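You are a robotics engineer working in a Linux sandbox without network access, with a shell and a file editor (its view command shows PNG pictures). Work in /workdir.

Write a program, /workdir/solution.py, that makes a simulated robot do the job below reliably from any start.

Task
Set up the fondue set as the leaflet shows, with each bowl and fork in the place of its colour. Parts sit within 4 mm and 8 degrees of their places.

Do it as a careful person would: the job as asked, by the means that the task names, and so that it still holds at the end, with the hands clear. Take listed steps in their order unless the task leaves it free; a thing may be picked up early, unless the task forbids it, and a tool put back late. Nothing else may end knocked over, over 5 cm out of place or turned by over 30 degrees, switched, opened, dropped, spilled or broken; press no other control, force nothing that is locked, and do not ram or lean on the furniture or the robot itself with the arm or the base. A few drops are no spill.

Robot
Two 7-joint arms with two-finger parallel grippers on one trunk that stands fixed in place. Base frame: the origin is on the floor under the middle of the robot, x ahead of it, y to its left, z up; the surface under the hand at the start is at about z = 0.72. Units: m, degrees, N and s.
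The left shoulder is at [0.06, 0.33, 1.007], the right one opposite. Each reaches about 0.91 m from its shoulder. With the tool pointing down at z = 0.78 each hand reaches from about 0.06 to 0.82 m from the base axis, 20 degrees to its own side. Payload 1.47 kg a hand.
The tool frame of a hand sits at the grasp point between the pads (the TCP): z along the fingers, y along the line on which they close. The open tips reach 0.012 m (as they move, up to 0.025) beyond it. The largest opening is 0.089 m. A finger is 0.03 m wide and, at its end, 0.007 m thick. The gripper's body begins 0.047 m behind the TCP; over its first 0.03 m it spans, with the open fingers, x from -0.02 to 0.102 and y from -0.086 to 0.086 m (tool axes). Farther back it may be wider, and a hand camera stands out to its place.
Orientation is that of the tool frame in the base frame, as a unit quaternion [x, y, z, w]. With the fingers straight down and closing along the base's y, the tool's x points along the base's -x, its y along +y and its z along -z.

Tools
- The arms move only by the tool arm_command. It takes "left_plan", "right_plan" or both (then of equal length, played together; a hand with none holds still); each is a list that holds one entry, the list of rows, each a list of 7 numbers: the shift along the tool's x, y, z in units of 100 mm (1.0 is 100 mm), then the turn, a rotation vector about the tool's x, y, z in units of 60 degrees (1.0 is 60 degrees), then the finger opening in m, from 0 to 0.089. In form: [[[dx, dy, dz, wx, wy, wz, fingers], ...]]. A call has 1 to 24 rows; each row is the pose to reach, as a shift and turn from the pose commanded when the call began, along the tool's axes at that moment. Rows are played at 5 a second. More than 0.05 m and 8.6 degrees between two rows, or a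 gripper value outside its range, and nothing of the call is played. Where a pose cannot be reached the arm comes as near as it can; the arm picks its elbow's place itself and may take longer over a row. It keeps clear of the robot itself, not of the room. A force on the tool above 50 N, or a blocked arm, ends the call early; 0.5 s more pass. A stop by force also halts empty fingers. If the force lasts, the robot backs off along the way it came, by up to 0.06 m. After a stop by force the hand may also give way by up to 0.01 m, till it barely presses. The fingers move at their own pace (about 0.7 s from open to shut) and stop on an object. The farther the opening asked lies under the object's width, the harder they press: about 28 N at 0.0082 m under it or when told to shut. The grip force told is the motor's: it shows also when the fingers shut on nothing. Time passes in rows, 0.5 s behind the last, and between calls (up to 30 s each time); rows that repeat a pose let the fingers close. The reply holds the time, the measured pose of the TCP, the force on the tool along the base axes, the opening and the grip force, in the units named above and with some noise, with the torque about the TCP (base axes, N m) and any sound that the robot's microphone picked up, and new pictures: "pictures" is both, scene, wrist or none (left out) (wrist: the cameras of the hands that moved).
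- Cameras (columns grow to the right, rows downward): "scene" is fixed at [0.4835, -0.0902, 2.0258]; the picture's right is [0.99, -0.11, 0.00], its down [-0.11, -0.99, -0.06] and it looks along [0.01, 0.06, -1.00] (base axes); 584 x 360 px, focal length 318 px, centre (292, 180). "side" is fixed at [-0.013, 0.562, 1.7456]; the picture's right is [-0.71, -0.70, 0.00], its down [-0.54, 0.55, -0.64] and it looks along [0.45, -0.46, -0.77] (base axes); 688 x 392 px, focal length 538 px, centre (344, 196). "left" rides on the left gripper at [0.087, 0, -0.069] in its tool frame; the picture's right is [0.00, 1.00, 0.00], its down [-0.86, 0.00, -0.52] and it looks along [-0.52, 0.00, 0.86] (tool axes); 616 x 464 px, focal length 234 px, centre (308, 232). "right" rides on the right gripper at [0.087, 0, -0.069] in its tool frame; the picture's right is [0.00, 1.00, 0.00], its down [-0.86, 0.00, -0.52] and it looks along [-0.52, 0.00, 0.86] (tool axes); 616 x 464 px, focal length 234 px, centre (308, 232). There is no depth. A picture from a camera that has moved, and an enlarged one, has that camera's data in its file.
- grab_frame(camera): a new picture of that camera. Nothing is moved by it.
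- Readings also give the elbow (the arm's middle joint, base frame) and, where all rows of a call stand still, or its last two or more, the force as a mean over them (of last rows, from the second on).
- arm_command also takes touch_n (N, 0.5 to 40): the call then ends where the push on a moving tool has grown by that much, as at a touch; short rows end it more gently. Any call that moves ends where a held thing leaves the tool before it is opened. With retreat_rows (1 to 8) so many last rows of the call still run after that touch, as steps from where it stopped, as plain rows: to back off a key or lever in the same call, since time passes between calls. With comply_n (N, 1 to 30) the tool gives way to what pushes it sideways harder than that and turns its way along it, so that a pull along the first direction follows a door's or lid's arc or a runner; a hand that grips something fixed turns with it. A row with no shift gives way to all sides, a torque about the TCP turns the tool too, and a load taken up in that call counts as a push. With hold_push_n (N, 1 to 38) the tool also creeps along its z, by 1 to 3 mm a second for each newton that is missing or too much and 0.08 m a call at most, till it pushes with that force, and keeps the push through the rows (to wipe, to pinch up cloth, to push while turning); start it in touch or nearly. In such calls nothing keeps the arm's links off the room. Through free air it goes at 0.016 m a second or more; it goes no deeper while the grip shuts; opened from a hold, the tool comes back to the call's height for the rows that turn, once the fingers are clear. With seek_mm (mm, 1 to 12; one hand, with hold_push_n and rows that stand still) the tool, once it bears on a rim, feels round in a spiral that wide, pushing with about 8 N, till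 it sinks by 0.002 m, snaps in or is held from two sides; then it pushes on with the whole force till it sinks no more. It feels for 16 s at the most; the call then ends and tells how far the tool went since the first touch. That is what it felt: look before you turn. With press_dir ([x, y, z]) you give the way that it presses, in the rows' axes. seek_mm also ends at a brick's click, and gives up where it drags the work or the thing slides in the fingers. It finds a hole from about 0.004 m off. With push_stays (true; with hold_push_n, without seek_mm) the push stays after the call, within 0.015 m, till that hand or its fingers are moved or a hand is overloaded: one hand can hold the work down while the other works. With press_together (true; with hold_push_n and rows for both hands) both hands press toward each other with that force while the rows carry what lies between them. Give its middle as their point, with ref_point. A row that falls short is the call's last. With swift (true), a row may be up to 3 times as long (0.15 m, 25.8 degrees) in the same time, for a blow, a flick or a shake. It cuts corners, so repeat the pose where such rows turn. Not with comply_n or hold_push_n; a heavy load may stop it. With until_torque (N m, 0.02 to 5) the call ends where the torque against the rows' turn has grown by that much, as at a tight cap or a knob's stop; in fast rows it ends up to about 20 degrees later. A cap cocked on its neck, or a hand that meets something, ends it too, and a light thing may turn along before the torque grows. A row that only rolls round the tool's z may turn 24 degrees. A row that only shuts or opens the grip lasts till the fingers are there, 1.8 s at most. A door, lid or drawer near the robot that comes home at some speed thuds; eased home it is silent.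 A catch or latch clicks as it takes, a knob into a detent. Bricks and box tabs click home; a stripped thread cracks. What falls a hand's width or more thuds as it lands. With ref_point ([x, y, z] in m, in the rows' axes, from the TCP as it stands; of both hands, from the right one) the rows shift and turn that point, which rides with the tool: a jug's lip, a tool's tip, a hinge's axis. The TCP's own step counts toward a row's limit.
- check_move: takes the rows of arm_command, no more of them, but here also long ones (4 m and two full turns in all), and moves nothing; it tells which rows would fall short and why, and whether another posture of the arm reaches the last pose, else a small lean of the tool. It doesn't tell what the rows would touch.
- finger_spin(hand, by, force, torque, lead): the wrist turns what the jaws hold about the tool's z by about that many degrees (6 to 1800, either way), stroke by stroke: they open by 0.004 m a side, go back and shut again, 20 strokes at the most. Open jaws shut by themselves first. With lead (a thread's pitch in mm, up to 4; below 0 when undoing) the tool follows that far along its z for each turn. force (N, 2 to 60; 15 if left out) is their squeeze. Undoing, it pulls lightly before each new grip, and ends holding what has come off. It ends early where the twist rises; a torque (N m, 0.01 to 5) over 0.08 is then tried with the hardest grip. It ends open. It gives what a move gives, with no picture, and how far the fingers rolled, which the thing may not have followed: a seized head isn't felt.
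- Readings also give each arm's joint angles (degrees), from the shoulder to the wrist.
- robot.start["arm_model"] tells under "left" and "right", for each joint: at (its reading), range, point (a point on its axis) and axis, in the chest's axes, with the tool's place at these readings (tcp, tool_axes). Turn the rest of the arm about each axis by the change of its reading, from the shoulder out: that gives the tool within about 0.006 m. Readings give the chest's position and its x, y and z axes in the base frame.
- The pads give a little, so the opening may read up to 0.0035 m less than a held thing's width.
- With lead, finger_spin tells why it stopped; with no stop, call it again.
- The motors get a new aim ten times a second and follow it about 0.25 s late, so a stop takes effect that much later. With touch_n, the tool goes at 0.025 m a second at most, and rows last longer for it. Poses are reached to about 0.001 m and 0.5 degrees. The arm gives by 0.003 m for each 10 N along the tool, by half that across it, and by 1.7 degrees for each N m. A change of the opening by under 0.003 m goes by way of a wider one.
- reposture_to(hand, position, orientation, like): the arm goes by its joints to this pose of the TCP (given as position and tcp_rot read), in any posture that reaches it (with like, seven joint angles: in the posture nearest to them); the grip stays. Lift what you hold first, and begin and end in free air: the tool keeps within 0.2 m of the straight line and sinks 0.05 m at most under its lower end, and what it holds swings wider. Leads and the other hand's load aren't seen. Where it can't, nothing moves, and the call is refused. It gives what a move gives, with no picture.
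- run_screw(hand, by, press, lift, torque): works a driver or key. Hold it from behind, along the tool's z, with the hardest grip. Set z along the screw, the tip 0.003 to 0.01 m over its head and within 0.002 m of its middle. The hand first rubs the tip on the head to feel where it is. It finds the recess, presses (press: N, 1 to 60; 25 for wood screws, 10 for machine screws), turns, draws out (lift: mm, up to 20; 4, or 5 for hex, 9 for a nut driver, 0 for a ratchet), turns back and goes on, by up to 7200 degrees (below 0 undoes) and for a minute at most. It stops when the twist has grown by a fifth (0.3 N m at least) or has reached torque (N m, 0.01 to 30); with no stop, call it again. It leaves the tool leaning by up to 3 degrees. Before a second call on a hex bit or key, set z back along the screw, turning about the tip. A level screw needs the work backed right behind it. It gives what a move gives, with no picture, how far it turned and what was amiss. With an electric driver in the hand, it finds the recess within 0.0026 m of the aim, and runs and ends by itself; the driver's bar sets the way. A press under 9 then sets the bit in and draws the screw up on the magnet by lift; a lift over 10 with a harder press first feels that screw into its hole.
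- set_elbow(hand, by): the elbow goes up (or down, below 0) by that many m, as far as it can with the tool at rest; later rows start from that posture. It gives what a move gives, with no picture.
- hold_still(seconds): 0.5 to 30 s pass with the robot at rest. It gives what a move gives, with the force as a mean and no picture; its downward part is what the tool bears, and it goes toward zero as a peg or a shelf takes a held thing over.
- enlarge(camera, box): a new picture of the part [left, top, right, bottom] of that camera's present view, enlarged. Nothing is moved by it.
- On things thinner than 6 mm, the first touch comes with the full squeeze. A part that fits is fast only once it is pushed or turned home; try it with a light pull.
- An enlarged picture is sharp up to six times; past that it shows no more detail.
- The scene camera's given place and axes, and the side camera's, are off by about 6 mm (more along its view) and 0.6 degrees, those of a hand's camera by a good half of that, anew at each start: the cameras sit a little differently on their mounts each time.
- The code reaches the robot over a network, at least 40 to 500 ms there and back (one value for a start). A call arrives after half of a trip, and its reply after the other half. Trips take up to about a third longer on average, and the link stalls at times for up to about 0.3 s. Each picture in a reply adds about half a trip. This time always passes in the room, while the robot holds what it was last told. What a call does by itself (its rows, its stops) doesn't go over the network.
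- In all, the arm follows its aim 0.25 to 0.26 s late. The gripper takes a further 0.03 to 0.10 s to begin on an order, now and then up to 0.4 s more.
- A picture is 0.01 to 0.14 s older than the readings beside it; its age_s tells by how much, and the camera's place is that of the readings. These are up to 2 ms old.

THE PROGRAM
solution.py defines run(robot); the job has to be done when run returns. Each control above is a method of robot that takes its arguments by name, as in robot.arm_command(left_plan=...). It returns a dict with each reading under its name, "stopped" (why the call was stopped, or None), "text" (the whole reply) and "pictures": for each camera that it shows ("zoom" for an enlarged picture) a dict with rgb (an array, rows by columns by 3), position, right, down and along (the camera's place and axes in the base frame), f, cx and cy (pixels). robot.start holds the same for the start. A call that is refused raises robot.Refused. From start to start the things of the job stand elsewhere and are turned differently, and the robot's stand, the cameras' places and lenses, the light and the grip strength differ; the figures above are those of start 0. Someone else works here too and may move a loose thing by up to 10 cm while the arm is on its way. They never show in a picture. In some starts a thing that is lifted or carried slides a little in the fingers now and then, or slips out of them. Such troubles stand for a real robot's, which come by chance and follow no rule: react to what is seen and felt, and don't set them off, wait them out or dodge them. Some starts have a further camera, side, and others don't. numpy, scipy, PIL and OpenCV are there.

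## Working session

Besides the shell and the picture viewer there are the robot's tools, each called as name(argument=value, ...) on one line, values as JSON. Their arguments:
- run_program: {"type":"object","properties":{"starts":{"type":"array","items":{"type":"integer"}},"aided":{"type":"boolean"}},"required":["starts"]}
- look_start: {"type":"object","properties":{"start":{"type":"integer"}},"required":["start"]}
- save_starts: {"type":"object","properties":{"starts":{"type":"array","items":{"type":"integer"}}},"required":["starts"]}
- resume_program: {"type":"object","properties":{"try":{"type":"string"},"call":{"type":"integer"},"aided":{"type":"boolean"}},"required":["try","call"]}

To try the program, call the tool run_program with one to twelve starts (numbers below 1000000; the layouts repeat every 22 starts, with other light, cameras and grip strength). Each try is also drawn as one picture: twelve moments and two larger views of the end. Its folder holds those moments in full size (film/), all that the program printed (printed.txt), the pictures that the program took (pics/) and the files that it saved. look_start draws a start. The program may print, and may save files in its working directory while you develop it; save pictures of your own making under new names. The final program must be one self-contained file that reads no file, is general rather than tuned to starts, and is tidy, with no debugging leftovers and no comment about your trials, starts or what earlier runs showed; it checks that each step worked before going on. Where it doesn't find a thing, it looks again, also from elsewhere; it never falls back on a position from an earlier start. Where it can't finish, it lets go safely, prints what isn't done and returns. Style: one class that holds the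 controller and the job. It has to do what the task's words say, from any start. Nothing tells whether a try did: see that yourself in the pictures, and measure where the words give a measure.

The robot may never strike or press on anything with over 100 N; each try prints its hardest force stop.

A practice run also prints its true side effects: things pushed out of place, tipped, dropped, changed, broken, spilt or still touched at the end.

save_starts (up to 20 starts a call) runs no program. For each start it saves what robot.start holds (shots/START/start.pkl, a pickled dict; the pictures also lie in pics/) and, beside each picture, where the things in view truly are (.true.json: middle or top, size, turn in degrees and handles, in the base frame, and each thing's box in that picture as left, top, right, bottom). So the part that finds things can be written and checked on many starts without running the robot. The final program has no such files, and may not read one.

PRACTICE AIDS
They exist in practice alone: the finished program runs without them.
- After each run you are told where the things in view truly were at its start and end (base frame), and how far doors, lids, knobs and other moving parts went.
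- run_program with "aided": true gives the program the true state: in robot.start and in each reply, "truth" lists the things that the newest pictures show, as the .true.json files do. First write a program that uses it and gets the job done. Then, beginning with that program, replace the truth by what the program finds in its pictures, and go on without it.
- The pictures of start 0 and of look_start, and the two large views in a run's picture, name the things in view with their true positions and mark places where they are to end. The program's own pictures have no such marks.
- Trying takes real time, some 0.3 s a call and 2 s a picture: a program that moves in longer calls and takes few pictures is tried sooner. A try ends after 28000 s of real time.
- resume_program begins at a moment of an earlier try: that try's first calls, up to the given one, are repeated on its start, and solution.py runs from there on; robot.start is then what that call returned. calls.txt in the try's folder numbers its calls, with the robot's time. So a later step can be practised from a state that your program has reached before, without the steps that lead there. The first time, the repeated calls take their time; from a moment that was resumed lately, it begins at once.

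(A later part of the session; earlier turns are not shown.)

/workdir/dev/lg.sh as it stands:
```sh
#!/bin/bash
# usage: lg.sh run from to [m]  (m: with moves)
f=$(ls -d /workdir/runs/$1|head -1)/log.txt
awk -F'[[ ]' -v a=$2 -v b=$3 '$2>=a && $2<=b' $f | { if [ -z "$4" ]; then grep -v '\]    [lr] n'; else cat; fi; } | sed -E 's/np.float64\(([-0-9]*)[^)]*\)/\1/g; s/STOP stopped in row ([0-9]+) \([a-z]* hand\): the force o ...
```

run_program(starts=[200,201,202,203,204,205,206,207,208,209,210,211])

```text
start 200: the program ran to its end; ended at 1050 s after 389 calls; force stops 0; side effects: none; picture: runs/021_start200/film.png
truly, at the start (base frame, m): fondue board middle [0.543, -0.071, 0.779], turned -175.0 degrees; stand leg middle [0.415, 0.195, 0.768], turned -90.0 degrees; stand leg middle [0.47, 0.195, 0.768], turned -90.0 degrees; stand leg middle [0.525, 0.195, 0.768], turned -90.0 degrees; candle cup middle [0.336, -0.456, 0.732], turned -179.0 degrees; tea light middle [0.463, -0.606, 0.728], turned 92.0 degrees; pot ring middle [0.597, -0.278, 0.744], turned -90.0 degrees; fondue pot middle [0.455, -0.31, 0.758], turned 0.0 degrees; fondue lid middle [0.624, -0.477, 0.75], turned -127.0 degrees; red dip bowl middle [0.409, 0.284, 0.749], turned 88.0 degrees; red fondue fork middle [0.64, 0.245, 0.824], turned -90.0 degrees; yellow dip bowl middle [0.579, 0.402, 0.741], turned -24.0 degrees; yellow fondue fork middle [0.64, 0.345, 0.824], turned -90.0 degrees; green dip bowl middle [0.477, 0.375, 0.749], turned -178.0 degrees; green fondue fork middle [0.64, 0.195, 0.824], turned -90.0 degrees; blue dip bowl middle [0.671, 0.103, 0.741], turned -55.0 degrees
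truly, at the end (base frame, m): fondue board middle [0.544, -0.071, 0.779], turned -175.0 degrees; stand leg middle [0.499, -0.031, 0.77], turned -85.0 degrees; stand leg middle [0.546, -0.098, 0.77], turned -85.0 degrees; stand leg middle [0.58, -0.025, 0.77], turned -80.0 degrees; candle cup middle [0.541, -0.052, 0.744], turned -174.0 degrees; pot ring middle [0.542, -0.051, 0.804], turned -55.0 degrees; fondue pot middle [0.541, -0.021, 0.831], turned -178.0 degrees; fondue lid middle [0.543, -0.053, 0.875], turned -130.0 degrees; red dip bowl middle [0.65, 0.0, 0.753], turned 115.0 degrees; red fondue fork middle [0.622, -0.15, 0.83], turned -176.0 degrees; yellow dip bowl middle [0.657, -0.084, 0.753], turned -18.0 degrees; yellow fondue fork middle [0.575, -0.154, 0.83], turned -175.0 degrees; green dip bowl middle [0.434, -0.103, 0.753], turned -174.0 degrees; green fondue fork middle [0.527, -0.159, 0.83], turned -175.0 degrees; blue dip bowl middle [0.427, -0.019, 0.753], turned -121.0 degrees; blue fondue fork middle [0.479, -0.163, 0.83], turned -175.0 degrees
The fondue set is set up.

start 201: the program ran to its end; ended at 1086 s after 446 calls; force stops 0; side effects: none; picture: runs/021_start201/film.png
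truly, at the start (base frame, m): fondue board middle [0.645, -0.08, 0.779], turned -90.0 degrees; stand leg middle [0.553, 0.148, 0.768], turned -82.0 degrees; stand leg middle [0.607, 0.156, 0.768], turned -82.0 degrees; stand leg middle [0.661, 0.164, 0.768], turned -82.0 degrees; candle cup middle [0.43, -0.539, 0.732], turned 22.0 degrees; tea light middle [0.789, -0.227, 0.728], turned -98.0 degrees; pot ring middle [0.699, -0.341, 0.744], turned -93.0 degrees; fondue pot middle [0.429, -0.125, 0.75], turned -145.0 degrees; fondue lid middle [0.461, -0.33, 0.746], turned 148.0 degrees; red dip bowl middle [0.446, 0.289, 0.741], turned 29.0 degrees; red fondue fork middle [0.768, 0.229, 0.824], turned -82.0 degrees; yellow dip bowl middle [0.439, 0.092, 0.741], turned 86.0 degrees; yellow fondue fork middle [0.755, 0.328, 0.824], turned -82.0 degrees; green dip bowl middle [0.618, 0.332, 0.749], turned 91.0 degrees; green fondue fork middle [0.775, 0.18, 0.824], turned -82.0 degrees; blue dip bowl middle [0.645, 0.259, 0.749], turned 85.0 degrees
truly, at the end (base frame, m): fondue board middle [0.645, -0.08, 0.779], turned -90.0 degrees; stand leg middle [0.601, -0.121, 0.77], turned -80.0 degrees; stand leg middle [0.672, -0.08, 0.77], turned -110.0 degrees; stand leg middle [0.602, -0.039, 0.77], turned -81.0 degrees; candle cup middle [0.626, -0.08, 0.744], turned 22.0 degrees; tea light middle [0.626, -0.08, 0.756], turned -57.0 degrees; pot ring middle [0.625, -0.08, 0.804], turned -90.0 degrees; fondue pot middle [0.593, -0.078, 0.831], turned -90.0 degrees; fondue lid middle [0.624, -0.078, 0.875], turned 132.0 degrees; red dip bowl middle [0.584, 0.032, 0.753], turned 30.0 degrees; red fondue fork middle [0.73, -0.008, 0.83], turned -92.0 degrees;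 yellow dip bowl middle [0.668, 0.033, 0.753], turned 44.0 degrees; yellow fondue fork middle [0.73, -0.055, 0.83], turned -90.0 degrees; green dip bowl middle [0.666, -0.192, 0.753], turned 110.0 degrees; green fondue fork middle [0.73, -0.104, 0.83], turned -92.0 degrees; blue dip bowl middle [0.582, -0.192, 0.753], turned 88.0 degrees
Setback: the lid slipped out of the fingers.
The fondue set is set up.

start 202: the program ran to its end; ended at 1509 s after 534 calls; force stops 0; side effects: none; picture: runs/021_start202/film.png
truly, at the start (base frame, m): fondue board middle [0.667, -0.126, 0.779], turned -95.0 degrees; stand leg middle [0.515, 0.095, 0.768], turned -90.0 degrees; stand leg middle [0.57, 0.095, 0.768], turned -90.0 degrees; stand leg middle [0.625, 0.095, 0.768], turned -90.0 degrees; candle cup middle [0.453, -0.204, 0.732], turned -58.0 degrees; tea light middle [0.578, -0.658, 0.728], turned 14.0 degrees; pot ring middle [0.71, -0.383, 0.744], turned -86.0 degrees; fondue pot middle [0.57, -0.425, 0.758], turned 4.0 degrees; fondue lid middle [0.768, -0.554, 0.754], turned 73.0 degrees; red dip bowl middle [0.718, 0.312, 0.741], turned 147.0 degrees; red fondue fork middle [0.74, 0.145, 0.824], turned -90.0 degrees; yellow dip bowl middle [0.449, -0.049, 0.741], turned 39.0 degrees; yellow fondue fork middle [0.74, 0.245, 0.824], turned -90.0 degrees; green dip bowl middle [0.855, 0.244, 0.741], turned -37.0 degrees; green fondue fork middle [0.74, 0.095, 0.824], turned -90.0 degrees; blue dip bowl middle [0.438, 0.223, 0.741], turned 60.0 degrees
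truly, at the end (base frame, m): fondue board middle [0.667, -0.126, 0.779], turned -95.0 degrees; stand leg middle [0.62, -0.163, 0.77], turned -86.0 degrees; stand leg middle [0.628, -0.082, 0.77], turned -85.0 degrees; stand leg middle [0.694, -0.129, 0.77], turned -96.0 degrees; candle cup middle [0.647, -0.124, 0.744], turned -22.0 degrees; tea light middle [0.646, -0.124, 0.756], turned 19.0 degrees; pot ring middle [0.648, -0.124, 0.804], turned -95.0 degrees; fondue pot middle [0.617, -0.122, 0.831], turned -95.0 degrees; fondue lid middle [0.649, -0.124, 0.875], turned 69.0 degrees; red dip bowl middle [0.617, -0.009, 0.753], turned 144.0 degrees; red fondue fork middle [0.759, -0.062, 0.83], turned -92.0 degrees; yellow dip bowl middle [0.7, -0.016, 0.753], turned 103.0 degrees; yellow fondue fork middle [0.755, -0.11, 0.83], turned -96.0 degrees; green dip bowl middle [0.679, -0.24, 0.753], turned -26.0 degrees; green fondue fork middle [0.75, -0.158, 0.83], turned -96.0 degrees; blue dip bowl middle [0.594, -0.231, 0.753], turned 65.0 degrees
Setback: the ring slipped out of the fingers.
Setback: the ring is not where it was.
Setback: the pot slipped out of the fingers.
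The fondue set is set up.

start 203: the program ran to its end; ended at 908 s after 379 calls; force stops 0; side effects: none; picture: runs/021_start203/film.png
truly, at the start (base frame, m): fondue board middle [0.586, -0.036, 0.779], turned 85.0 degrees; stand leg middle [0.396, 0.188, 0.768], turned -92.0 degrees; stand leg middle [0.451, 0.185, 0.768], turned -92.0 degrees; stand leg middle [0.506, 0.183, 0.768], turned -92.0 degrees; candle cup middle [0.328, -0.519, 0.732], turned 111.0 degrees; tea light middle [0.485, -0.438, 0.736], turned -90.0 degrees; pot ring middle [0.597, -0.278, 0.744], turned -90.0 degrees; fondue pot middle [0.368, -0.3, 0.755], turned 0.0 degrees; fondue lid middle [0.638, -0.484, 0.749], turned 179.0 degrees; red dip bowl middle [0.775, 0.291, 0.741], turned 1.0 degrees; red fondue fork middle [0.623, 0.229, 0.824], turned -92.0 degrees; yellow dip bowl middle [0.566, 0.249, 0.749], turned 26.0 degrees; yellow fondue fork middle [0.627, 0.329, 0.824], turned -92.0 degrees; green dip bowl middle [0.494, 0.409, 0.741], turned 140.0 degrees; green fondue fork middle [0.621, 0.179, 0.824], turned -92.0 degrees; blue dip bowl middle [0.351, 0.255, 0.745], turned -1.0 degrees
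truly, at the end (base frame, m): fondue board middle [0.585, -0.037, 0.779], turned 86.0 degrees; stand leg middle [0.631, 0.001, 0.77], turned -94.0 degrees; stand leg middle [0.625, -0.081, 0.77], turned -94.0 degrees; stand leg middle [0.558, -0.035, 0.77], turned -94.0 degrees; candle cup middle [0.605, -0.038, 0.744], turned 107.0 degrees; tea light middle [0.606, -0.039, 0.756], turned -94.0 degrees; pot ring middle [0.605, -0.038, 0.804], turned -34.0 degrees; fondue pot middle [0.636, -0.042, 0.831], turned 84.0 degrees; fondue lid middle [0.605, -0.041, 0.875], turned -175.0 degrees; red dip bowl middle [0.637, -0.153, 0.753], turned -2.0 degrees; red fondue fork middle [0.494, -0.103, 0.83], turned -96.0 degrees; yellow dip bowl middle [0.554, -0.148, 0.753], turned 33.0 degrees; yellow fondue fork middle [0.498, -0.054, 0.83], turned -95.0 degrees; green dip bowl middle [0.571, 0.077, 0.753], turned 157.0 degrees; green fondue fork middle [0.501, -0.006, 0.83], turned -95.0 degrees; blue dip bowl middle [0.656, 0.07, 0.753], turned -87.0 degrees
The fondue set is set up.

start 204: the program ran to its end; ended at 1034 s after 396 calls; force stops 0; side effects: none; picture: runs/021_start204/film.png
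truly, at the start (base frame, m): fondue board middle [0.508, -0.032, 0.779], turned -172.0 degrees; stand leg middle [0.419, 0.179, 0.768], turned -95.0 degrees; stand leg middle [0.474, 0.174, 0.768], turned -95.0 degrees; stand leg middle [0.529, 0.169, 0.768], turned -95.0 degrees; candle cup middle [0.588, -0.543, 0.732], turned 8.0 degrees; tea light middle [0.768, -0.318, 0.728], turned -162.0 degrees; pot ring middle [0.597, -0.278, 0.744], turned -90.0 degrees; fondue pot middle [0.394, -0.302, 0.758], turned -27.0 degrees; fondue lid middle [0.597, -0.406, 0.757], turned -90.0 degrees; red dip bowl middle [0.409, 0.318, 0.749], turned -81.0 degrees; red fondue fork middle [0.648, 0.208, 0.824], turned -95.0 degrees; yellow dip bowl middle [0.558, 0.237, 0.749], turned 129.0 degrees; yellow fondue fork middle [0.657, 0.307, 0.824], turned -95.0 degrees; green dip bowl middle [0.592, 0.329, 0.749], turned -172.0 degrees; green fondue fork middle [0.643, 0.158, 0.824], turned -95.0 degrees; blue dip bowl middle [0.336, 0.176, 0.741], turned 136.0 degrees
truly, at the end (base frame, m): fondue board middle [0.508, -0.032, 0.779], turned -172.0 degrees; stand leg middle [0.462, 0.005, 0.77], turned -91.0 degrees; stand leg middle [0.512, -0.059, 0.77], turned -92.0 degrees; stand leg middle [0.542, 0.017, 0.77], turned -93.0 degrees; candle cup middle [0.505, -0.012, 0.744], turned 10.0 degrees; tea light middle [0.505, -0.012, 0.756], turned -162.0 degrees; pot ring middle [0.506, -0.013, 0.804], turned -52.0 degrees; fondue pot middle [0.504, 0.018, 0.831], turned -176.0 degrees; fondue lid middle [0.507, -0.013, 0.875], turned -92.0 degrees; red dip bowl middle [0.612, 0.044, 0.753], turned -84.0 degrees; red fondue fork middle [0.592, -0.106, 0.83], turned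 -172.0 degrees; yellow dip bowl middle [0.622, -0.038, 0.753], turned 135.0 degrees; yellow fondue fork middle [0.544, -0.114, 0.83], turned -173.0 degrees; green dip bowl middle [0.401, -0.07, 0.753], turned 145.0 degrees; green fondue fork middle [0.496, -0.119, 0.83], turned -172.0 degrees; blue dip bowl middle [0.389, 0.014, 0.753], turned 135.0 degrees
Setback: the green bowl is not where it was.
The fondue set is set up.

start 205: the program ran to its end; ended at 1458 s after 569 calls; force stops 0; side effects: none; picture: runs/021_start205/film.png
truly, at the start (base frame, m): fondue board middle [0.623, -0.027, 0.779], turned -179.0 degrees; stand leg middle [0.515, 0.195, 0.768], turned -90.0 degrees; stand leg middle [0.57, 0.195, 0.768], turned -90.0 degrees; stand leg middle [0.625, 0.195, 0.768], turned -90.0 degrees; candle cup middle [0.443, -0.259, 0.732], turned -134.0 degrees; tea light middle [0.439, -0.354, 0.728], turned 109.0 degrees; pot ring middle [0.711, -0.287, 0.744], turned -94.0 degrees; fondue pot middle [0.567, -0.309, 0.758], turned -4.0 degrees; fondue lid middle [0.704, -0.494, 0.749], turned -38.0 degrees; red dip bowl middle [0.744, 0.432, 0.741], turned -74.0 degrees; red fondue fork middle [0.74, 0.245, 0.824], turned -90.0 degrees; yellow dip bowl middle [0.434, 0.278, 0.741], turned -47.0 degrees; yellow fondue fork middle [0.74, 0.345, 0.824], turned -90.0 degrees; green dip bowl middle [0.845, 0.356, 0.741], turned -37.0 degrees; green fondue fork middle [0.74, 0.195, 0.824], turned -90.0 degrees; blue dip bowl middle [0.528, 0.416, 0.741], turned 140.0 degrees
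truly, at the end (base frame, m): fondue board middle [0.708, 0.058, 0.779], turned -173.0 degrees; stand leg middle [0.744, 0.106, 0.77], turned -82.0 degrees; stand leg middle [0.663, 0.097, 0.77], turned -83.0 degrees; stand leg middle [0.711, 0.031, 0.77], turned -82.0 degrees; candle cup middle [0.706, 0.079, 0.744], turned -128.0 degrees; tea light middle [0.706, 0.079, 0.756], turned 118.0 degrees; pot ring middle [0.707, 0.078, 0.804], turned -53.0 degrees; fondue pot middle [0.702, 0.109, 0.831], turned -170.0 degrees; fondue lid middle [0.708, 0.077, 0.875], turned 59.0 degrees; red dip bowl middle [0.812, 0.134, 0.753], turned -30.0 degrees; red fondue fork middle [0.79, -0.017, 0.83], turned -172.0 degrees; yellow dip bowl middle [0.823, 0.049, 0.753], turned -15.0 degrees; yellow fondue fork middle [0.742, -0.024, 0.83], turned -176.0 degrees; green dip bowl middle [0.6, 0.024, 0.753], turned -146.0 degrees; green fondue fork middle [0.694, -0.029, 0.83], turned -159.0 degrees; blue dip bowl middle [0.59, 0.107, 0.753], turned 144.0 degrees
Setback: the green bowl slipped out of the fingers.
Setback: the yellow fork is not where it was.
Setback: the board is not where it was.
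The fondue set is set up.

start 206: the program ran to its end; ended at 1043 s after 419 calls; force stops 0; side effects: none; picture: runs/021_start206/film.png
truly, at the start (base frame, m): fondue board middle [0.591, -0.108, 0.779], turned 4.0 degrees; stand leg middle [0.486, 0.062, 0.768], turned -90.0 degrees; stand leg middle [0.541, 0.061, 0.768], turned -90.0 degrees; stand leg middle [0.596, 0.061, 0.768], turned -90.0 degrees; candle cup middle [0.555, -0.595, 0.732], turned -95.0 degrees; tea light middle [0.591, -0.513, 0.736], turned 25.0 degrees; pot ring middle [0.663, -0.334, 0.744], turned -93.0 degrees; fondue pot middle [0.442, -0.417, 0.758], turned -163.0 degrees; fondue lid middle [0.727, -0.518, 0.75], turned -20.0 degrees; red dip bowl middle [0.743, 0.291, 0.741], turned -2.0 degrees; red fondue fork middle [0.711, 0.111, 0.824], turned -90.0 degrees; yellow dip bowl middle [0.497, 0.152, 0.749], turned -34.0 degrees; yellow fondue fork middle [0.711, 0.211, 0.824], turned -90.0 degrees; green dip bowl middle [0.463, 0.298, 0.741], turned 93.0 degrees; green fondue fork middle [0.711, 0.061, 0.824], turned -90.0 degrees; blue dip bowl middle [0.635, 0.233, 0.749], turned -102.0 degrees
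truly, at the end (base frame, m): fondue board middle [0.609, -0.088, 0.779], turned -6.0 degrees; stand leg middle [0.564, -0.128, 0.77], turned -96.0 degrees; stand leg middle [0.645, -0.136, 0.77], turned -96.0 degrees; stand leg middle [0.612, -0.061, 0.77], turned -94.0 degrees; candle cup middle [0.608, -0.108, 0.744], turned -100.0 degrees; tea light middle [0.608, -0.107, 0.756], turned 24.0 degrees; pot ring middle [0.607, -0.109, 0.804], turned -125.0 degrees; fondue pot middle [0.603, -0.139, 0.831], turned -8.0 degrees; fondue lid middle [0.609, -0.108, 0.875], turned -16.0 degrees; red dip bowl middle [0.491, -0.14, 0.753], turned -7.0 degrees; red fondue fork middle [0.545, 0.003, 0.83], turned -6.0 degrees; yellow dip bowl middle [0.5, -0.056, 0.753], turned -46.0 degrees; yellow fondue fork middle [0.594, -0.001, 0.83], turned 171.0 degrees; green dip bowl middle [0.723, -0.078, 0.753], turned 89.0 degrees; green fondue fork middle [0.641, -0.006, 0.83], turned 173.0 degrees; blue dip bowl middle [0.714, -0.162, 0.753], turned -67.0 degrees
Setback: the red bowl is not where it was.
Setback: the board is not where it was.
The fondue set is set up.

start 207: the program ran to its end; ended at 1043 s after 378 calls; force stops 0; side effects: none; picture: runs/021_start207/film.png
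truly, at the start (base frame, m): fondue board middle [0.479, -0.025, 0.779], turned 11.0 degrees; stand leg middle [0.415, 0.195, 0.768], turned -90.0 degrees; stand leg middle [0.47, 0.195, 0.768], turned -90.0 degrees; stand leg middle [0.525, 0.195, 0.768], turned -90.0 degrees; candle cup middle [0.535, -0.403, 0.74], turned 129.0 degrees; tea light middle [0.47, -0.542, 0.728], turned -76.0 degrees; pot ring middle [0.613, -0.294, 0.744], turned -90.0 degrees; fondue pot middle [0.339, -0.278, 0.75], turned 0.0 degrees; fondue lid middle [0.666, -0.463, 0.754], turned -138.0 degrees; red dip bowl middle [0.348, 0.175, 0.741], turned 37.0 degrees; red fondue fork middle [0.64, 0.245, 0.824], turned -90.0 degrees; yellow dip bowl middle [0.472, 0.251, 0.749], turned 167.0 degrees; yellow fondue fork middle [0.64, 0.345, 0.824], turned -90.0 degrees; green dip bowl middle [0.582, 0.281, 0.749], turned -119.0 degrees; green fondue fork middle [0.64, 0.195, 0.824], turned -90.0 degrees; blue dip bowl middle [0.84, 0.307, 0.741], turned -129.0 degrees
truly, at the end (base frame, m): fondue board middle [0.479, -0.025, 0.779], turned 11.0 degrees; stand leg middle [0.528, -0.06, 0.77], turned -88.0 degrees; stand leg middle [0.448, -0.076, 0.77], turned -88.0 degrees; stand leg middle [0.474, 0.001, 0.77], turned -89.0 degrees; candle cup middle [0.483, -0.044, 0.744], turned 130.0 degrees; tea light middle [0.483, -0.044, 0.756], turned -79.0 degrees; pot ring middle [0.483, -0.045, 0.804], turned -108.0 degrees; fondue pot middle [0.488, -0.075, 0.831], turned 9.0 degrees; fondue lid middle [0.485, -0.044, 0.875], turned -137.0 degrees; red dip bowl middle [0.381, -0.109, 0.753], turned 40.0 degrees; red fondue fork middle [0.392, 0.044, 0.83], turned -168.0 degrees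; yellow dip bowl middle [0.366, -0.026, 0.753], turned 170.0 degrees; yellow fondue fork middle [0.439, 0.053, 0.83], turned -169.0 degrees; green dip bowl middle [0.584, 0.018, 0.753], turned -67.0 degrees; green fondue fork middle [0.486, 0.063, 0.83], turned -169.0 degrees; blue dip bowl middle [0.601, -0.065, 0.753], turned -127.0 degrees
The fondue set is set up.

start 208: the program ran to its end; ended at 1007 s after 400 calls; force stops 0; side effects: none; picture: runs/021_start208/film.png
truly, at the start (base frame, m): fondue board middle [0.604, -0.023, 0.779], turned -99.0 degrees; stand leg middle [0.536, 0.234, 0.768], turned -90.0 degrees; stand leg middle [0.591, 0.234, 0.768], turned -90.0 degrees; stand leg middle [0.646, 0.234, 0.768], turned -90.0 degrees; candle cup middle [0.39, -0.501, 0.732], turned -96.0 degrees; tea light middle [0.611, -0.546, 0.728], turned 166.0 degrees; pot ring middle [0.647, -0.278, 0.744], turned -90.0 degrees; fondue pot middle [0.404, -0.352, 0.749], turned -94.0 degrees; fondue lid middle [0.499, -0.521, 0.741], turned 0.0 degrees; red dip bowl middle [0.64, 0.394, 0.749], turned 3.0 degrees; red fondue fork middle [0.761, 0.284, 0.824], turned -90.0 degrees; yellow dip bowl middle [0.421, 0.338, 0.741], turned 68.0 degrees; yellow fondue fork middle [0.761, 0.384, 0.824], turned -90.0 degrees; green dip bowl middle [0.39, 0.066, 0.741], turned -60.0 degrees; green fondue fork middle [0.761, 0.234, 0.824], turned -90.0 degrees; blue dip bowl middle [0.629, 0.3, 0.749], turned 33.0 degrees
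truly, at the end (base frame, m): fondue board middle [0.604, -0.023, 0.779], turned -99.0 degrees; stand leg middle [0.567, 0.024, 0.77], turned -88.0 degrees; stand leg middle [0.631, -0.027, 0.77], turned -88.0 degrees; stand leg middle [0.555, -0.056, 0.77], turned -88.0 degrees; candle cup middle [0.585, -0.02, 0.744], turned -94.0 degrees; tea light middle [0.586, -0.019, 0.756], turned 180.0 degrees; pot ring middle [0.585, -0.02, 0.804], turned -99.0 degrees; fondue pot middle [0.555, -0.014, 0.831], turned -99.0 degrees; fondue lid middle [0.586, -0.017, 0.875], turned 1.0 degrees; red dip bowl middle [0.56, 0.097, 0.753], turned -2.0 degrees; red fondue fork middle [0.699, 0.036, 0.83], turned -95.0 degrees; yellow dip bowl middle [0.643, 0.086, 0.753], turned 81.0 degrees; yellow fondue fork middle [0.692, -0.011, 0.83], turned -98.0 degrees; green dip bowl middle [0.609, -0.136, 0.753], turned -61.0 degrees; green fondue fork middle [0.685, -0.059, 0.83], turned -99.0 degrees; blue dip bowl middle [0.527, -0.124, 0.753], turned 36.0 degrees
The fondue set is set up.

start 209: the program ran to its end; ended at 1126 s after 419 calls; force stops 0; side effects: none; picture: runs/021_start209/film.png
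truly, at the start (base frame, m): fondue board middle [0.553, -0.029, 0.779], turned -91.0 degrees; stand leg middle [0.415, 0.195, 0.768], turned -90.0 degrees; stand leg middle [0.47, 0.195, 0.768], turned -90.0 degrees; stand leg middle [0.525, 0.195, 0.768], turned -90.0 degrees; candle cup middle [0.333, -0.292, 0.732], turned 131.0 degrees; tea light middle [0.327, -0.392, 0.728], turned 29.0 degrees; pot ring middle [0.597, -0.278, 0.744], turned -90.0 degrees; fondue pot middle [0.455, -0.31, 0.758], turned 0.0 degrees; fondue lid middle [0.597, -0.497, 0.746], turned 150.0 degrees; red dip bowl middle [0.853, 0.358, 0.741], turned -76.0 degrees; red fondue fork middle [0.64, 0.245, 0.824], turned -90.0 degrees; yellow dip bowl middle [0.761, 0.349, 0.741], turned 166.0 degrees; yellow fondue fork middle [0.64, 0.345, 0.824], turned -90.0 degrees; green dip bowl middle [0.328, 0.196, 0.741], turned -16.0 degrees; green fondue fork middle [0.64, 0.195, 0.824], turned -90.0 degrees; blue dip bowl middle [0.456, 0.407, 0.741], turned -79.0 degrees
truly, at the end (base frame, m): fondue board middle [0.552, -0.029, 0.779], turned -91.0 degrees; stand leg middle [0.508, -0.069, 0.77], turned -91.0 degrees; stand leg middle [0.509, 0.012, 0.77], turned -91.0 degrees; stand leg middle [0.579, -0.03, 0.77], turned 38.0 degrees; candle cup middle [0.533, -0.029, 0.744], turned 111.0 degrees; tea light middle [0.532, -0.028, 0.756], turned 32.0 degrees; pot ring middle [0.533, -0.029, 0.804], turned -90.0 degrees; fondue pot middle [0.501, -0.029, 0.831], turned -88.0 degrees; fondue lid middle [0.533, -0.029, 0.875], turned 150.0 degrees; red dip bowl middle [0.491, 0.084, 0.753], turned -156.0 degrees; red fondue fork middle [0.638, 0.041, 0.83], turned -91.0 degrees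; yellow dip bowl middle [0.575, 0.082, 0.753], turned 163.0 degrees; yellow fondue fork middle [0.638, -0.006, 0.83], turned -91.0 degrees; green dip bowl middle [0.573, -0.141, 0.753], turned -16.0 degrees; green fondue fork middle [0.637, -0.054, 0.83], turned -92.0 degrees; blue dip bowl middle [0.49, -0.141, 0.753], turned -77.0 degrees
Setback: the leg slipped out of the fingers.
Setback: the board is not where it was.
The fondue set is set up.

start 210: the program ran to its end; ended at 957 s after 383 calls; force stops 0; side effects: none; picture: runs/021_start210/film.png
truly, at the start (base frame, m): fondue board middle [0.492, -0.031, 0.779], turned -87.0 degrees; stand leg middle [0.415, 0.195, 0.768], turned -90.0 degrees; stand leg middle [0.47, 0.195, 0.768], turned -90.0 degrees; stand leg middle [0.525, 0.195, 0.768], turned -90.0 degrees; candle cup middle [0.5, -0.526, 0.732], turned -90.0 degrees; tea light middle [0.706, -0.277, 0.728], turned -9.0 degrees; pot ring middle [0.597, -0.278, 0.744], turned -90.0 degrees; fondue pot middle [0.425, -0.342, 0.758], turned 44.0 degrees; fondue lid middle [0.636, -0.473, 0.75], turned 25.0 degrees; red dip bowl middle [0.327, 0.128, 0.741], turned 111.0 degrees; red fondue fork middle [0.64, 0.245, 0.824], turned -90.0 degrees; yellow dip bowl middle [0.803, 0.256, 0.741], turned 162.0 degrees; yellow fondue fork middle [0.64, 0.345, 0.824], turned -90.0 degrees; green dip bowl middle [0.542, 0.403, 0.745], turned 93.0 degrees; green fondue fork middle [0.64, 0.195, 0.824], turned -90.0 degrees; blue dip bowl middle [0.555, 0.296, 0.749], turned -52.0 degrees
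truly, at the end (base frame, m): fondue board middle [0.492, -0.031, 0.779], turned -87.0 degrees; stand leg middle [0.451, -0.074, 0.77], turned -86.0 degrees; stand leg middle [0.52, -0.03, 0.77], turned -86.0 degrees; stand leg middle [0.446, 0.007, 0.77], turned -66.0 degrees; candle cup middle [0.473, -0.032, 0.744], turned -88.0 degrees; tea light middle [0.474, -0.032, 0.756], turned -5.0 degrees; pot ring middle [0.473, -0.033, 0.804], turned -86.0 degrees; fondue pot middle [0.442, -0.035, 0.831], turned -84.0 degrees; fondue lid middle [0.474, -0.032, 0.875], turned 32.0 degrees; red dip bowl middle [0.424, 0.077, 0.753], turned 114.0 degrees; red fondue fork middle [0.572, 0.045, 0.83], turned -87.0 degrees; yellow dip bowl middle [0.508, 0.082, 0.753], turned -175.0 degrees; yellow fondue fork middle [0.575, -0.003, 0.83], turned -87.0 degrees; green dip bowl middle [0.521, -0.142, 0.753], turned 57.0 degrees; green fondue fork middle [0.578, -0.05, 0.83], turned -86.0 degrees; blue dip bowl middle [0.436, -0.147, 0.753], turned -45.0 degrees
The fondue set is set up.

start 211: the program ran to its end; ended at 1165 s after 449 calls; force stops 0; side effects: none; picture: runs/021_start211/film.png
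truly, at the start (base frame, m): fondue board middle [0.639, -0.12, 0.779], turned -94.0 degrees; stand leg middle [0.515, 0.095, 0.768], turned -90.0 degrees; stand leg middle [0.57, 0.095, 0.768], turned -90.0 degrees; stand leg middle [0.625, 0.095, 0.768], turned -90.0 degrees; candle cup middle [0.454, -0.247, 0.732], turned -5.0 degrees; tea light middle [0.542, -0.668, 0.728], turned 76.0 degrees; pot ring middle [0.697, -0.378, 0.744], turned -90.0 degrees; fondue pot middle [0.5, -0.52, 0.758], turned -93.0 degrees; fondue lid middle [0.731, -0.529, 0.757], turned -13.0 degrees; red dip bowl middle [0.509, 0.293, 0.746], turned 11.0 degrees; red fondue fork middle [0.74, 0.145, 0.824], turned -90.0 degrees; yellow dip bowl middle [0.453, -0.101, 0.741], turned -164.0 degrees; yellow fondue fork middle [0.74, 0.245, 0.824], turned -90.0 degrees; green dip bowl middle [0.415, 0.199, 0.741], turned 136.0 degrees; green fondue fork middle [0.74, 0.095, 0.824], turned -90.0 degrees; blue dip bowl middle [0.457, -0.017, 0.741], turned -95.0 degrees
truly, at the end (base frame, m): fondue board middle [0.639, -0.12, 0.779], turned -94.0 degrees; stand leg middle [0.592, -0.158, 0.77], turned -93.0 degrees; stand leg middle [0.598, -0.077, 0.77], turned -95.0 degrees; stand leg middle [0.666, -0.122, 0.77], turned -95.0 degrees; candle cup middle [0.618, -0.119, 0.744], turned 0.0 degrees; tea light middle [0.617, -0.119, 0.756], turned 77.0 degrees; pot ring middle [0.619, -0.118, 0.804], turned -94.0 degrees; fondue pot middle [0.587, -0.115, 0.831], turned -97.0 degrees; fondue lid middle [0.618, -0.117, 0.875], turned -18.0 degrees; red dip bowl middle [0.584, -0.005, 0.753], turned 7.0 degrees; red fondue fork middle [0.728, -0.054, 0.83], turned -95.0 degrees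; yellow dip bowl middle [0.667, -0.01, 0.753], turned -163.0 degrees; yellow fondue fork middle [0.725, -0.102, 0.83], turned -93.0 degrees; green dip bowl middle [0.653, -0.233, 0.753], turned 135.0 degrees; green fondue fork middle [0.722, -0.15, 0.83], turned -93.0 degrees; blue dip bowl middle [0.569, -0.229, 0.753], turned -97.0 degrees
Setback: the blue fork slipped out of the fingers.
Setback: the blue fork slipped out of the fingers.
The fondue set is set up.
```

```bash
cd /workdir; ls runs/021_start205; grep -n 'accept board\|PRINT\|SPIN' runs/021_start205/log.txt | sed -E 's/ +/ /g' | cut -c1-130 | awk '{print}' | head -70
```

```text
calls.txt
film
film.png
log.txt
pics
printed.txt
solution.py
trace.pkl
11:[17 33s] accept board FAILED 0.44 moved [ 0.6231 -0.0252 0.779 ] tilt 0.0 yaw -178.9
15:[20 72s] accept board FAILED 0.18 moved [ 0.2666 -0.2531 0.779 ] tilt 0.0 yaw 90.2
18:[22 81s] accept board FAILED 0.12 moved [ 0.6059 -0.3759 0.779 ] tilt 0.0 yaw -93.4
21:[24 92s] accept board OK 0.82 moved [ 0.6245 -0.0257 0.779 ] tilt 0.0 yaw -178.8
86:[69 288s] accept board OK 0.70 moved [0.2 0.6 0. ] [ 0.6222 -0.0263 0.779 ] tilt 0.0 yaw -178.9
108:[88 328s] accept board OK 0.78 moved [-1. -0.3 0. ] [ 0.6213 -0.0265 0.779 ] tilt 0.0 yaw -178.9
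132:[108 368s] accept board OK 0.72 moved [ 1. 0.4 -0. ] [ 0.6223 -0.0261 0.779 ] tilt 0.0 yaw -178.9
153:[125 397s] accept board OK 0.84 moved [ 0.1 -0.5 0. ] [ 0.6224 -0.0267 0.779 ] tilt 0.0 yaw -178.9
174:[142 425s] accept board OK 0.80 moved [-0.5 0.2 0. ] [ 0.6219 -0.0265 0.779 ] tilt 0.0 yaw -178.9
195:[160 462s] accept board OK 0.69 moved [ 0.5 -0.8 0. ] [ 0.6224 -0.0273 0.779 ] tilt 0.0 yaw -178.9
217:[179 500s] accept board OK 0.73 moved [0.1 1. 0. ] [ 0.6225 -0.0263 0.779 ] tilt 0.0 yaw -178.9
240:[199 538s] PRINT Setback: the green bowl slipped out of the fingers.
260:[219 590s] accept board OK 0.65 moved [-0.3 -0.5 0. ] [ 0.6222 -0.0268 0.779 ] tilt 0.0 yaw -178.9
273:[231 612s] accept board OK 0.79 moved [-0.3 -0.1 0. ] [ 0.6218 -0.0269 0.779 ] tilt 0.0 yaw -178.8
294:[245 646s] accept board OK 0.47 moved [0.1 0.2 0. ] [ 0.6219 -0.0267 0.779 ] tilt 0.0 yaw -178.8
320:[268 697s] accept board OK 0.57 moved [-0. -0.1 0. ] [ 0.6219 -0.0268 0.779 ] tilt 0.0 yaw -178.8
344:[288 753s] accept board OK 0.66 moved [-0. 0.2 0. ] [ 0.6219 -0.0266 0.779 ] tilt 0.0 yaw -178.8
357:[300 779s] SPIN blue fork [ 0.5513 -0.1128 0.83 ] tilt 0.0 yaw -18.8
369:[310 804s] accept board OK 0.65 moved [ 0.2 -0.1 0. ] [ 0.6221 -0.0267 0.779 ] tilt 0.0 yaw -178.8
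382:[322 830s] SPIN blue fork [ 0.5515 -0.1126 0.83 ] tilt 0.0 yaw -0.8
397:[334 862s] accept board OK 0.64 moved [-0.1 -0. -0. ] [ 0.622 -0.0267 0.779 ] tilt 0.0 yaw -178.8
410:[346 886s] SPIN green fork [ 0.5996 -0.1118 0.83 ] tilt 0.0 yaw 1.2
419:[354 909s] PRINT Setback: the yellow fork is not where it was.
451:[386 999s] accept board FAILED 0.00 moved [-0.2 0. 0. ] [ 0.6218 -0.0266 0.779 ] tilt 0.0 yaw -178.8
452:[386 999s] PRINT Setback: the board is not where it was.
456:[391 1014s] accept board FAILED 0.06 moved [ 4.6 -1.6 -0. ] [ 0.6266 -0.0283 0.779 ] tilt 0.0 yaw -176.0
458:[393 1018s] accept board OK 0.56 moved [86.6 84.9 -0. ] [0.7086 0.0582 0.779 ] tilt 0.0 yaw -173.6
462:[398 1039s] accept board OK 0.73 moved [-0.9 -0. 0. ] [0.7077 0.0582 0.779 ] tilt 0.0 yaw -173.3
467:[401 1048s] accept board OK 0.59 moved [-0.4 0.1 0. ] [0.7073 0.0583 0.779 ] tilt 0.0 yaw -173.3
480:[413 1072s] SPIN yellow fork [ 0.7409 -0.0229 0.83 ] tilt 0.0 yaw 16.7
492:[423 1094s] accept board OK 0.61 moved [ 0.2 -0.3 0. ] [0.7075 0.058 0.779 ] tilt 0.0 yaw -173.3
505:[435 1119s] SPIN yellow fork [ 0.7407 -0.0235 0.83 ] tilt 0.0 yaw 2.7
510:[440 1136s] accept board OK 0.72 moved [0. 0.1 0. ] [0.7075 0.0581 0.779 ] tilt 0.0 yaw -173.3
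542:[454 1183s] accept board OK 0.71 moved [1.2 0. 0. ] [0.7088 0.0581 0.779 ] tilt 0.0 yaw -173.3
559:[470 1235s] SPIN red fork [ 0.789 -0.017 0.83 ] tilt 0.0 yaw 6.8
575:[484 1282s] accept board OK 0.74 moved [-0.5 -0.5 0. ] [0.7083 0.0576 0.779 ] tilt 0.0 yaw -173.3
597:[503 1328s] accept board OK 0.78 moved [1.3 0.5 0. ] [0.7096 0.0581 0.779 ] tilt 0.0 yaw -173.3
610:[515 1350s] accept board OK 0.69 moved [-2.4 -0.5 0. ] [0.7072 0.0576 0.779 ] tilt 0.0 yaw -173.3
637:[524 1369s] accept board OK 0.70 moved [0.1 0.1 0. ] [0.7073 0.0577 0.779 ] tilt 0.0 yaw -173.3
665:[534 1390s] accept board OK 0.69 moved [ 0.1 0.1 -0. ] [0.7073 0.0578 0.779 ] tilt 0.0 yaw -173.3
693:[544 1407s] accept board OK 0.76 moved [2.1 0.3 0. ] [0.7094 0.0581 0.779 ] tilt 0.0 yaw -173.3
706:[556 1429s] accept board OK 0.69 moved [-2.3 -0.5 0. ] [0.7071 0.0576 0.779 ] tilt 0.0 yaw -173.3
734:[566 1449s] accept board OK 0.69 moved [0.1 0.2 0. ] [0.7072 0.0578 0.779 ] tilt 0.0 yaw -173.3
755:[568 1457s] PRINT The fondue set is set up.
```

View /workdir/runs/021_start205/film.png

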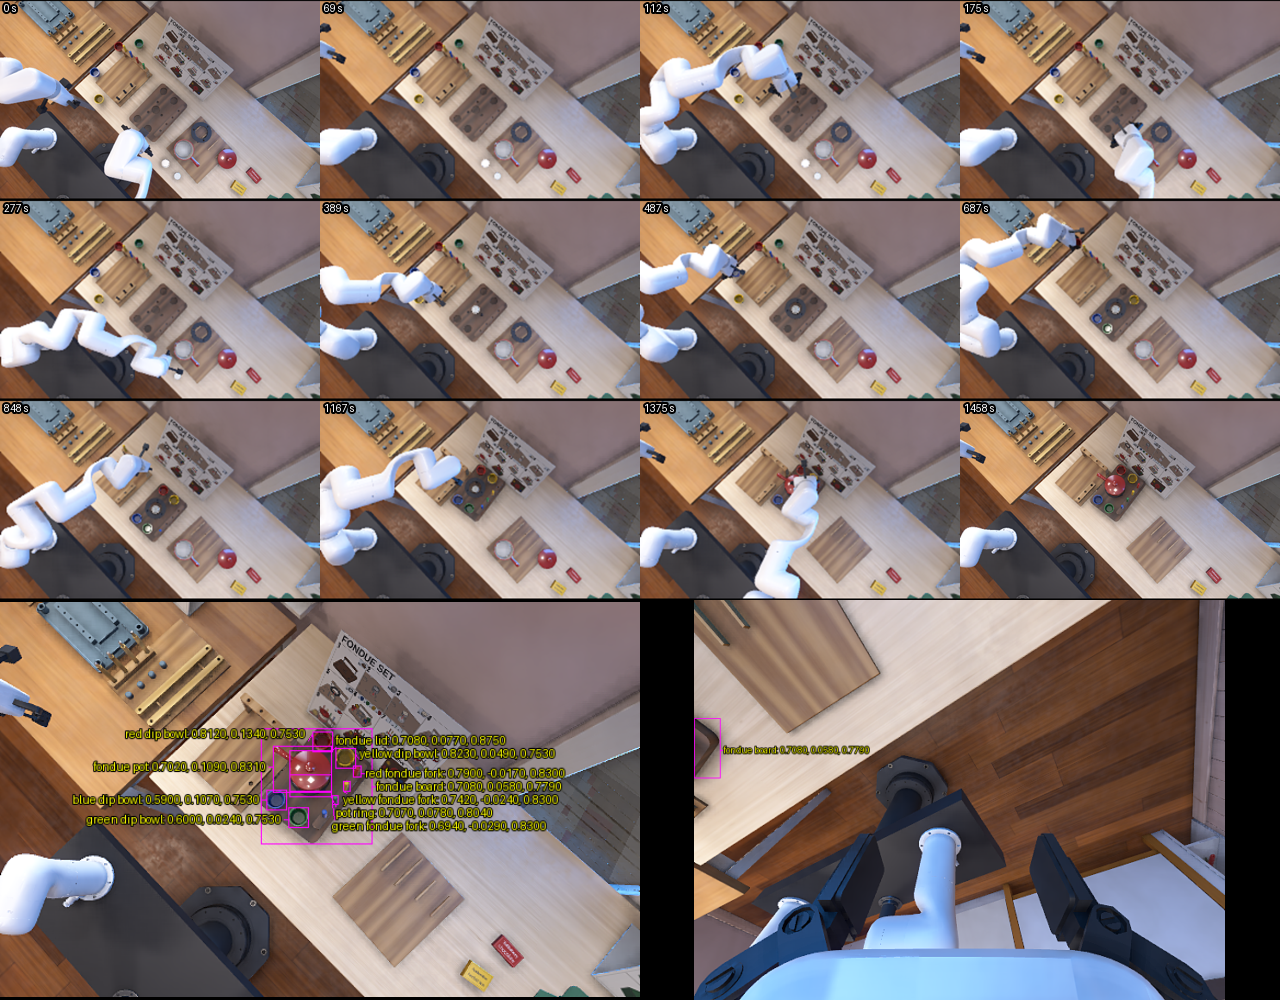

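```bash
cd /workdir; W=165 dev/lg.sh 021_start205 334 387 m | sed -E 's/ miss \[[^]]*\] [0-9.]+//'
```

```text
334 green fork OK 0.59 moved [0.1 -1.2 0.4] [.598 -.113 .941] tilt 0.6
334 board OK 0.64 moved [-0.1 -0. -0.] [0.622 -.026 0.779] tilt 0.0
335 l n3 T4 at [.598 -.108 .993] [-69.2 19.8 0.4] w 12.9 F [-0.4, -0.1, 0.2] el 9 
336 l n22 T4 at [.598 -.108 .901] [-69.2 19.7 0.3] w 12.9 F [-1.2, 0.4, 0.8] el 13 TOUCH r22
336 set_in True left 0.3
337 l n3 at [.598 -.108 .901] [-69.2 19.7 0.3] w 26.4 F [0.1, -0.3, -0.5] el 13 
338 l n8 T15 at [0.598 -.108 .967] [-69.2 19.7 0.3] w 26.4 F [-0.5, -0.5, 0.1] el 12 
340 l n4 at [.645 -0.091 .987] [-69.2 19.7 0.3] w 26.4 F [-0.6, 0.5, 0.4] el 8 
341 green fork OK 0.80 moved [-0.3 0.4 0.7] [.599 -.111 .830] tilt 0.1
341 seat green fork board True
342 l n9 at [.555 .003 .860] [-69.5 40.1 0.] w 89.0 F [0.0, -0.5, -0.1] el 16 
344 l n24 at [.507 -.161 .880] [23.2 30.8 -0.1] w 89.0 F [-0.1, -0.7, -0.4] el 92 
345 l n6 at [.498 -.184 .859] [35.8 40.1 0.1] w 89.0 F [-0.8, 0.5, -0.8] el 83 
346 seat green fork board True
346 SPIN green fork [.599 -.111 0.83] tilt 0.0
346 DONE green fork
346 PLAN yellow fork left lean 30 width 13 cost 0.82 to ('board', (-24, 105, 32), 180)
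347 l n24 at [.781 .318 .980] [60.1 29.9 -0.] w 26.9 F [0.5, 0.3, 0.4] el 64 
349 l n4 at [.735 .341 .961] [60.1 29.9 -0.] w 26.9 F [0.0, -1.0, -0.5] el 92 
350 yellow fork FAILED 0.08 moved [2. -3.3 0.5] [0.741 .342 .824] tilt 0.0
351 l n23 at [.542 .372 1.0123] [-51.4 30. 0.2] w 88.7 F [0.7, 0.2, -0.3] el 58 
353 l n24 at [0.492 .162 .985] [39.3 40. -0.1] w 88.7 F [-0.5, 0.0, 0.5] el 68 
354 rack OK 0.75 moved [-0.2 6.2 0.] [.624 .276 0.776] tilt 0.0
354 PRINT Setback: the yellow fork is not where it was.
355 l n17 at [.648 .344 1.0283] [1.3 19.9 0.1] w 88.7 F [-0.5, 0.6, 0.7] el 9 
357 l n19 at [.635 .620 .858] [-41. 29.8 0.] w 88.7 F [0.6, 0.4, 0.5] el 46 
359 l n24 at [.689 .460 .860] [73.5 29.3 -0.1] w 88.7 F [-0.4, 0.5, -0.1] el 92 
360 l n4 at [.693 .452 .858] [79.1 29.9 -0.] w 88.7 F [0.2, -0.8, -0.4] el 97 
361 yellow fork FAILED 0.05 moved [.718 .544 .738] tilt 80.5
362 l n24 at [.635 .604 .877] [-36.7 29.4 0.2] w 88.7 F [0.0, -0.3, -0.6] el 35 
363 l n4 at [.631 .613 .878] [-41.7 30. -0.2] w 88.7 F [0.4, 0.0, 0.2] el 39 
365 l n24 at [.686 .449 .878] [73.2 29.5 -0.1] w 88.7 F [-0.3, -0.1, 0.2] el 76 
366 l n4 at [.687 .443 .878] [78. 30.2 0.1] w 88.7 F [0.3, 0.5, -0.7] el 84 
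367 yellow fork FAILED 0.07 moved [.717 .550 .733] tilt 104.9
367 spot_anyhow yellow fork False
368 l n11 at [.650 .184 .982] [61.8 39.7 -0.2] w 88.7 F [-0.7, 0.3, -1.1] el 63 
370 l n24 at [.680 .412 .955] [-44.4 31. -0.2] w 88.7 F [0.5, 0.7, 0.0] el 10 
371 l n5 at [.680 .443 .951] [-57.8 30.1 0.5] w 88.7 F [0.1, -0.2, -0.3] el 11 
373 l n24 at [0.688 0.263 .951] [61.7 29.8 0.2] w 88.7 F [0.3, -0.1, 0.3] el 87 
374 l n1 at [.689 .264 .952] [62.2 30.1 0.] w 88.7 F [-0.2, 0.1, 0.8] el 87 
375 yellow fork OK 0.69 moved [.736 .353 .823] tilt 0.6
375 seat yellow fork rack False
375 spot_anyhow yellow fork True
375 PLAN yellow fork left lean 30 width 13 cost 0.81 to ('board', (-24, 105, 32), 180)
376 l n10 at [.756 .307 .981] [27.6 30.2 -0.] w 26.6 F [0.2, 0.1, 0.9] el 58 
378 l n4 at [.732 .351 .962] [27.7 29.7 -0.2] w 26.6 F [-0.1, -0.2, 0.6] el 57 
379 yellow fork OK 0.74 moved [-0.5 0.9 0.6] [.736 .354 .824] tilt 0.0
379 seat yellow fork rack False
380 l n4 T4 at [0.732 .353 .942] [27.5 30.1 0.2] w 26.6 F [-0.4, -0.8, 0.5] el 58 
381 l n6 T4 at [.731 .352 .894] [27.5 30.1 0.2] w 26.6 F [0.3, 0.2, -0.4] el 69 
382 l n3 at [.731 .352 .894] [27.5 30.1 0.2] w 12.9 F [0.2, -0.5, -0.6] el 69 
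383 l n13 T20 at [.732 .352 1.0062] [27.5 30.1 0.2] w 12.9 F [0.3, -0.1, 0.0] el 49 
384 l n24 at [.669 .022 1.0101] [-42.7 25.6 -0.2] w 12.9 F [0.7, 0.1, 0.1] el 9 
385 l n12 at [.646 -.105 1.0124] [-68.6 29.7 0.2] w 12.9 F [0.3, -0.5, 0.0] el 4 
386 yellow fork FAILED 0.29 moved [0. -0.5 0.3] [.647 -.109 .941] tilt 0.2
386 board FAILED 0.00 moved [-0.2 0. 0.] [.621 -.026 0.779] tilt 0.0
386 PRINT Setback: the board is not where it was.
387 l n18 at [.585 .139 0.988] [-77.7 40.1 -0.2] w 12.9 F [0.7, -0.5, -0.3] el 2 
```

```bash
cd /workdir; sed -n '345,349p' runs/021_start205/calls.txt | cut -c1-400; ls runs/021_start205/film; grep -n 'accept board\|PRINT' runs/021_start206/log.txt | sed -E 's/ +/ /g' | cut -c1-120 | sed -n '7,20p'
```

```text
345 886.4 s arm_command
346 886.5 s enlarge
347 896.5 s arm_command
348 896.6 s enlarge
349 898.1 s arm_command
00_0s.png
01_69s.png
02_112s.png
03_175s.png
04_277s.png
05_389s.png
06_487s.png
07_687s.png
08_848s.png
09_1167s.png
10_1375s.png
11_1458s.png
187:[155 415s] accept board OK 0.71 moved [-0.2 -0.3 0. ] [ 0.5908 -0.1084 0.779 ] tilt 0.0 yaw 4.1
209:[174 456s] accept board OK 0.71 moved [-0.1 -0.3 -0. ] [ 0.5907 -0.1087 0.779 ] tilt 0.0 yaw 4.1
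231:[193 495s] accept board OK 0.61 moved [0.2 0.2 0. ] [ 0.5909 -0.1085 0.779 ] tilt 0.0 yaw 4.1
252:[211 531s] accept board OK 0.67 moved [ 0.3 0.4 -0. ] [ 0.5912 -0.1081 0.779 ] tilt 0.0 yaw 4.1
270:[226 562s] PRINT Setback: the red bowl is not where it was.
288:[244 608s] accept board OK 0.62 moved [-0.5 -0.4 0. ] [ 0.5907 -0.1085 0.779 ] tilt 0.0 yaw 4.1
302:[257 649s] accept board OK 0.80 moved [-0.3 0.5 0. ] [ 0.5904 -0.1081 0.779 ] tilt 0.0 yaw 4.1
325:[268 676s] accept board OK 0.74 moved [ 0. -0.1 0. ] [ 0.5904 -0.1082 0.779 ] tilt 0.0 yaw 4.1
352:[291 729s] accept board OK 0.73 moved [ 0.3 -0.2 0. ] [ 0.5907 -0.1084 0.779 ] tilt 0.0 yaw 4.1
379:[314 784s] accept board OK 0.72 moved [-0.1 0.4 0. ] [ 0.5906 -0.108 0.779 ] tilt 0.0 yaw 4.1
408:[339 845s] accept board FAILED 0.08 moved [-0.4 0.8 0. ] [ 0.5902 -0.1072 0.779 ] tilt 0.0 yaw 4.1
409:[339 845s] PRINT Setback: the board is not where it was.
413:[344 858s] accept board FAILED 0.14 moved [6.2 4.4 0. ] [ 0.5968 -0.1036 0.779 ] tilt 0.0 yaw 6.5
415:[346 864s] accept board OK 0.56 moved [18.1 20.1 -0. ] [ 0.6088 -0.0879 0.779 ] tilt 0.0 yaw -5.2
```

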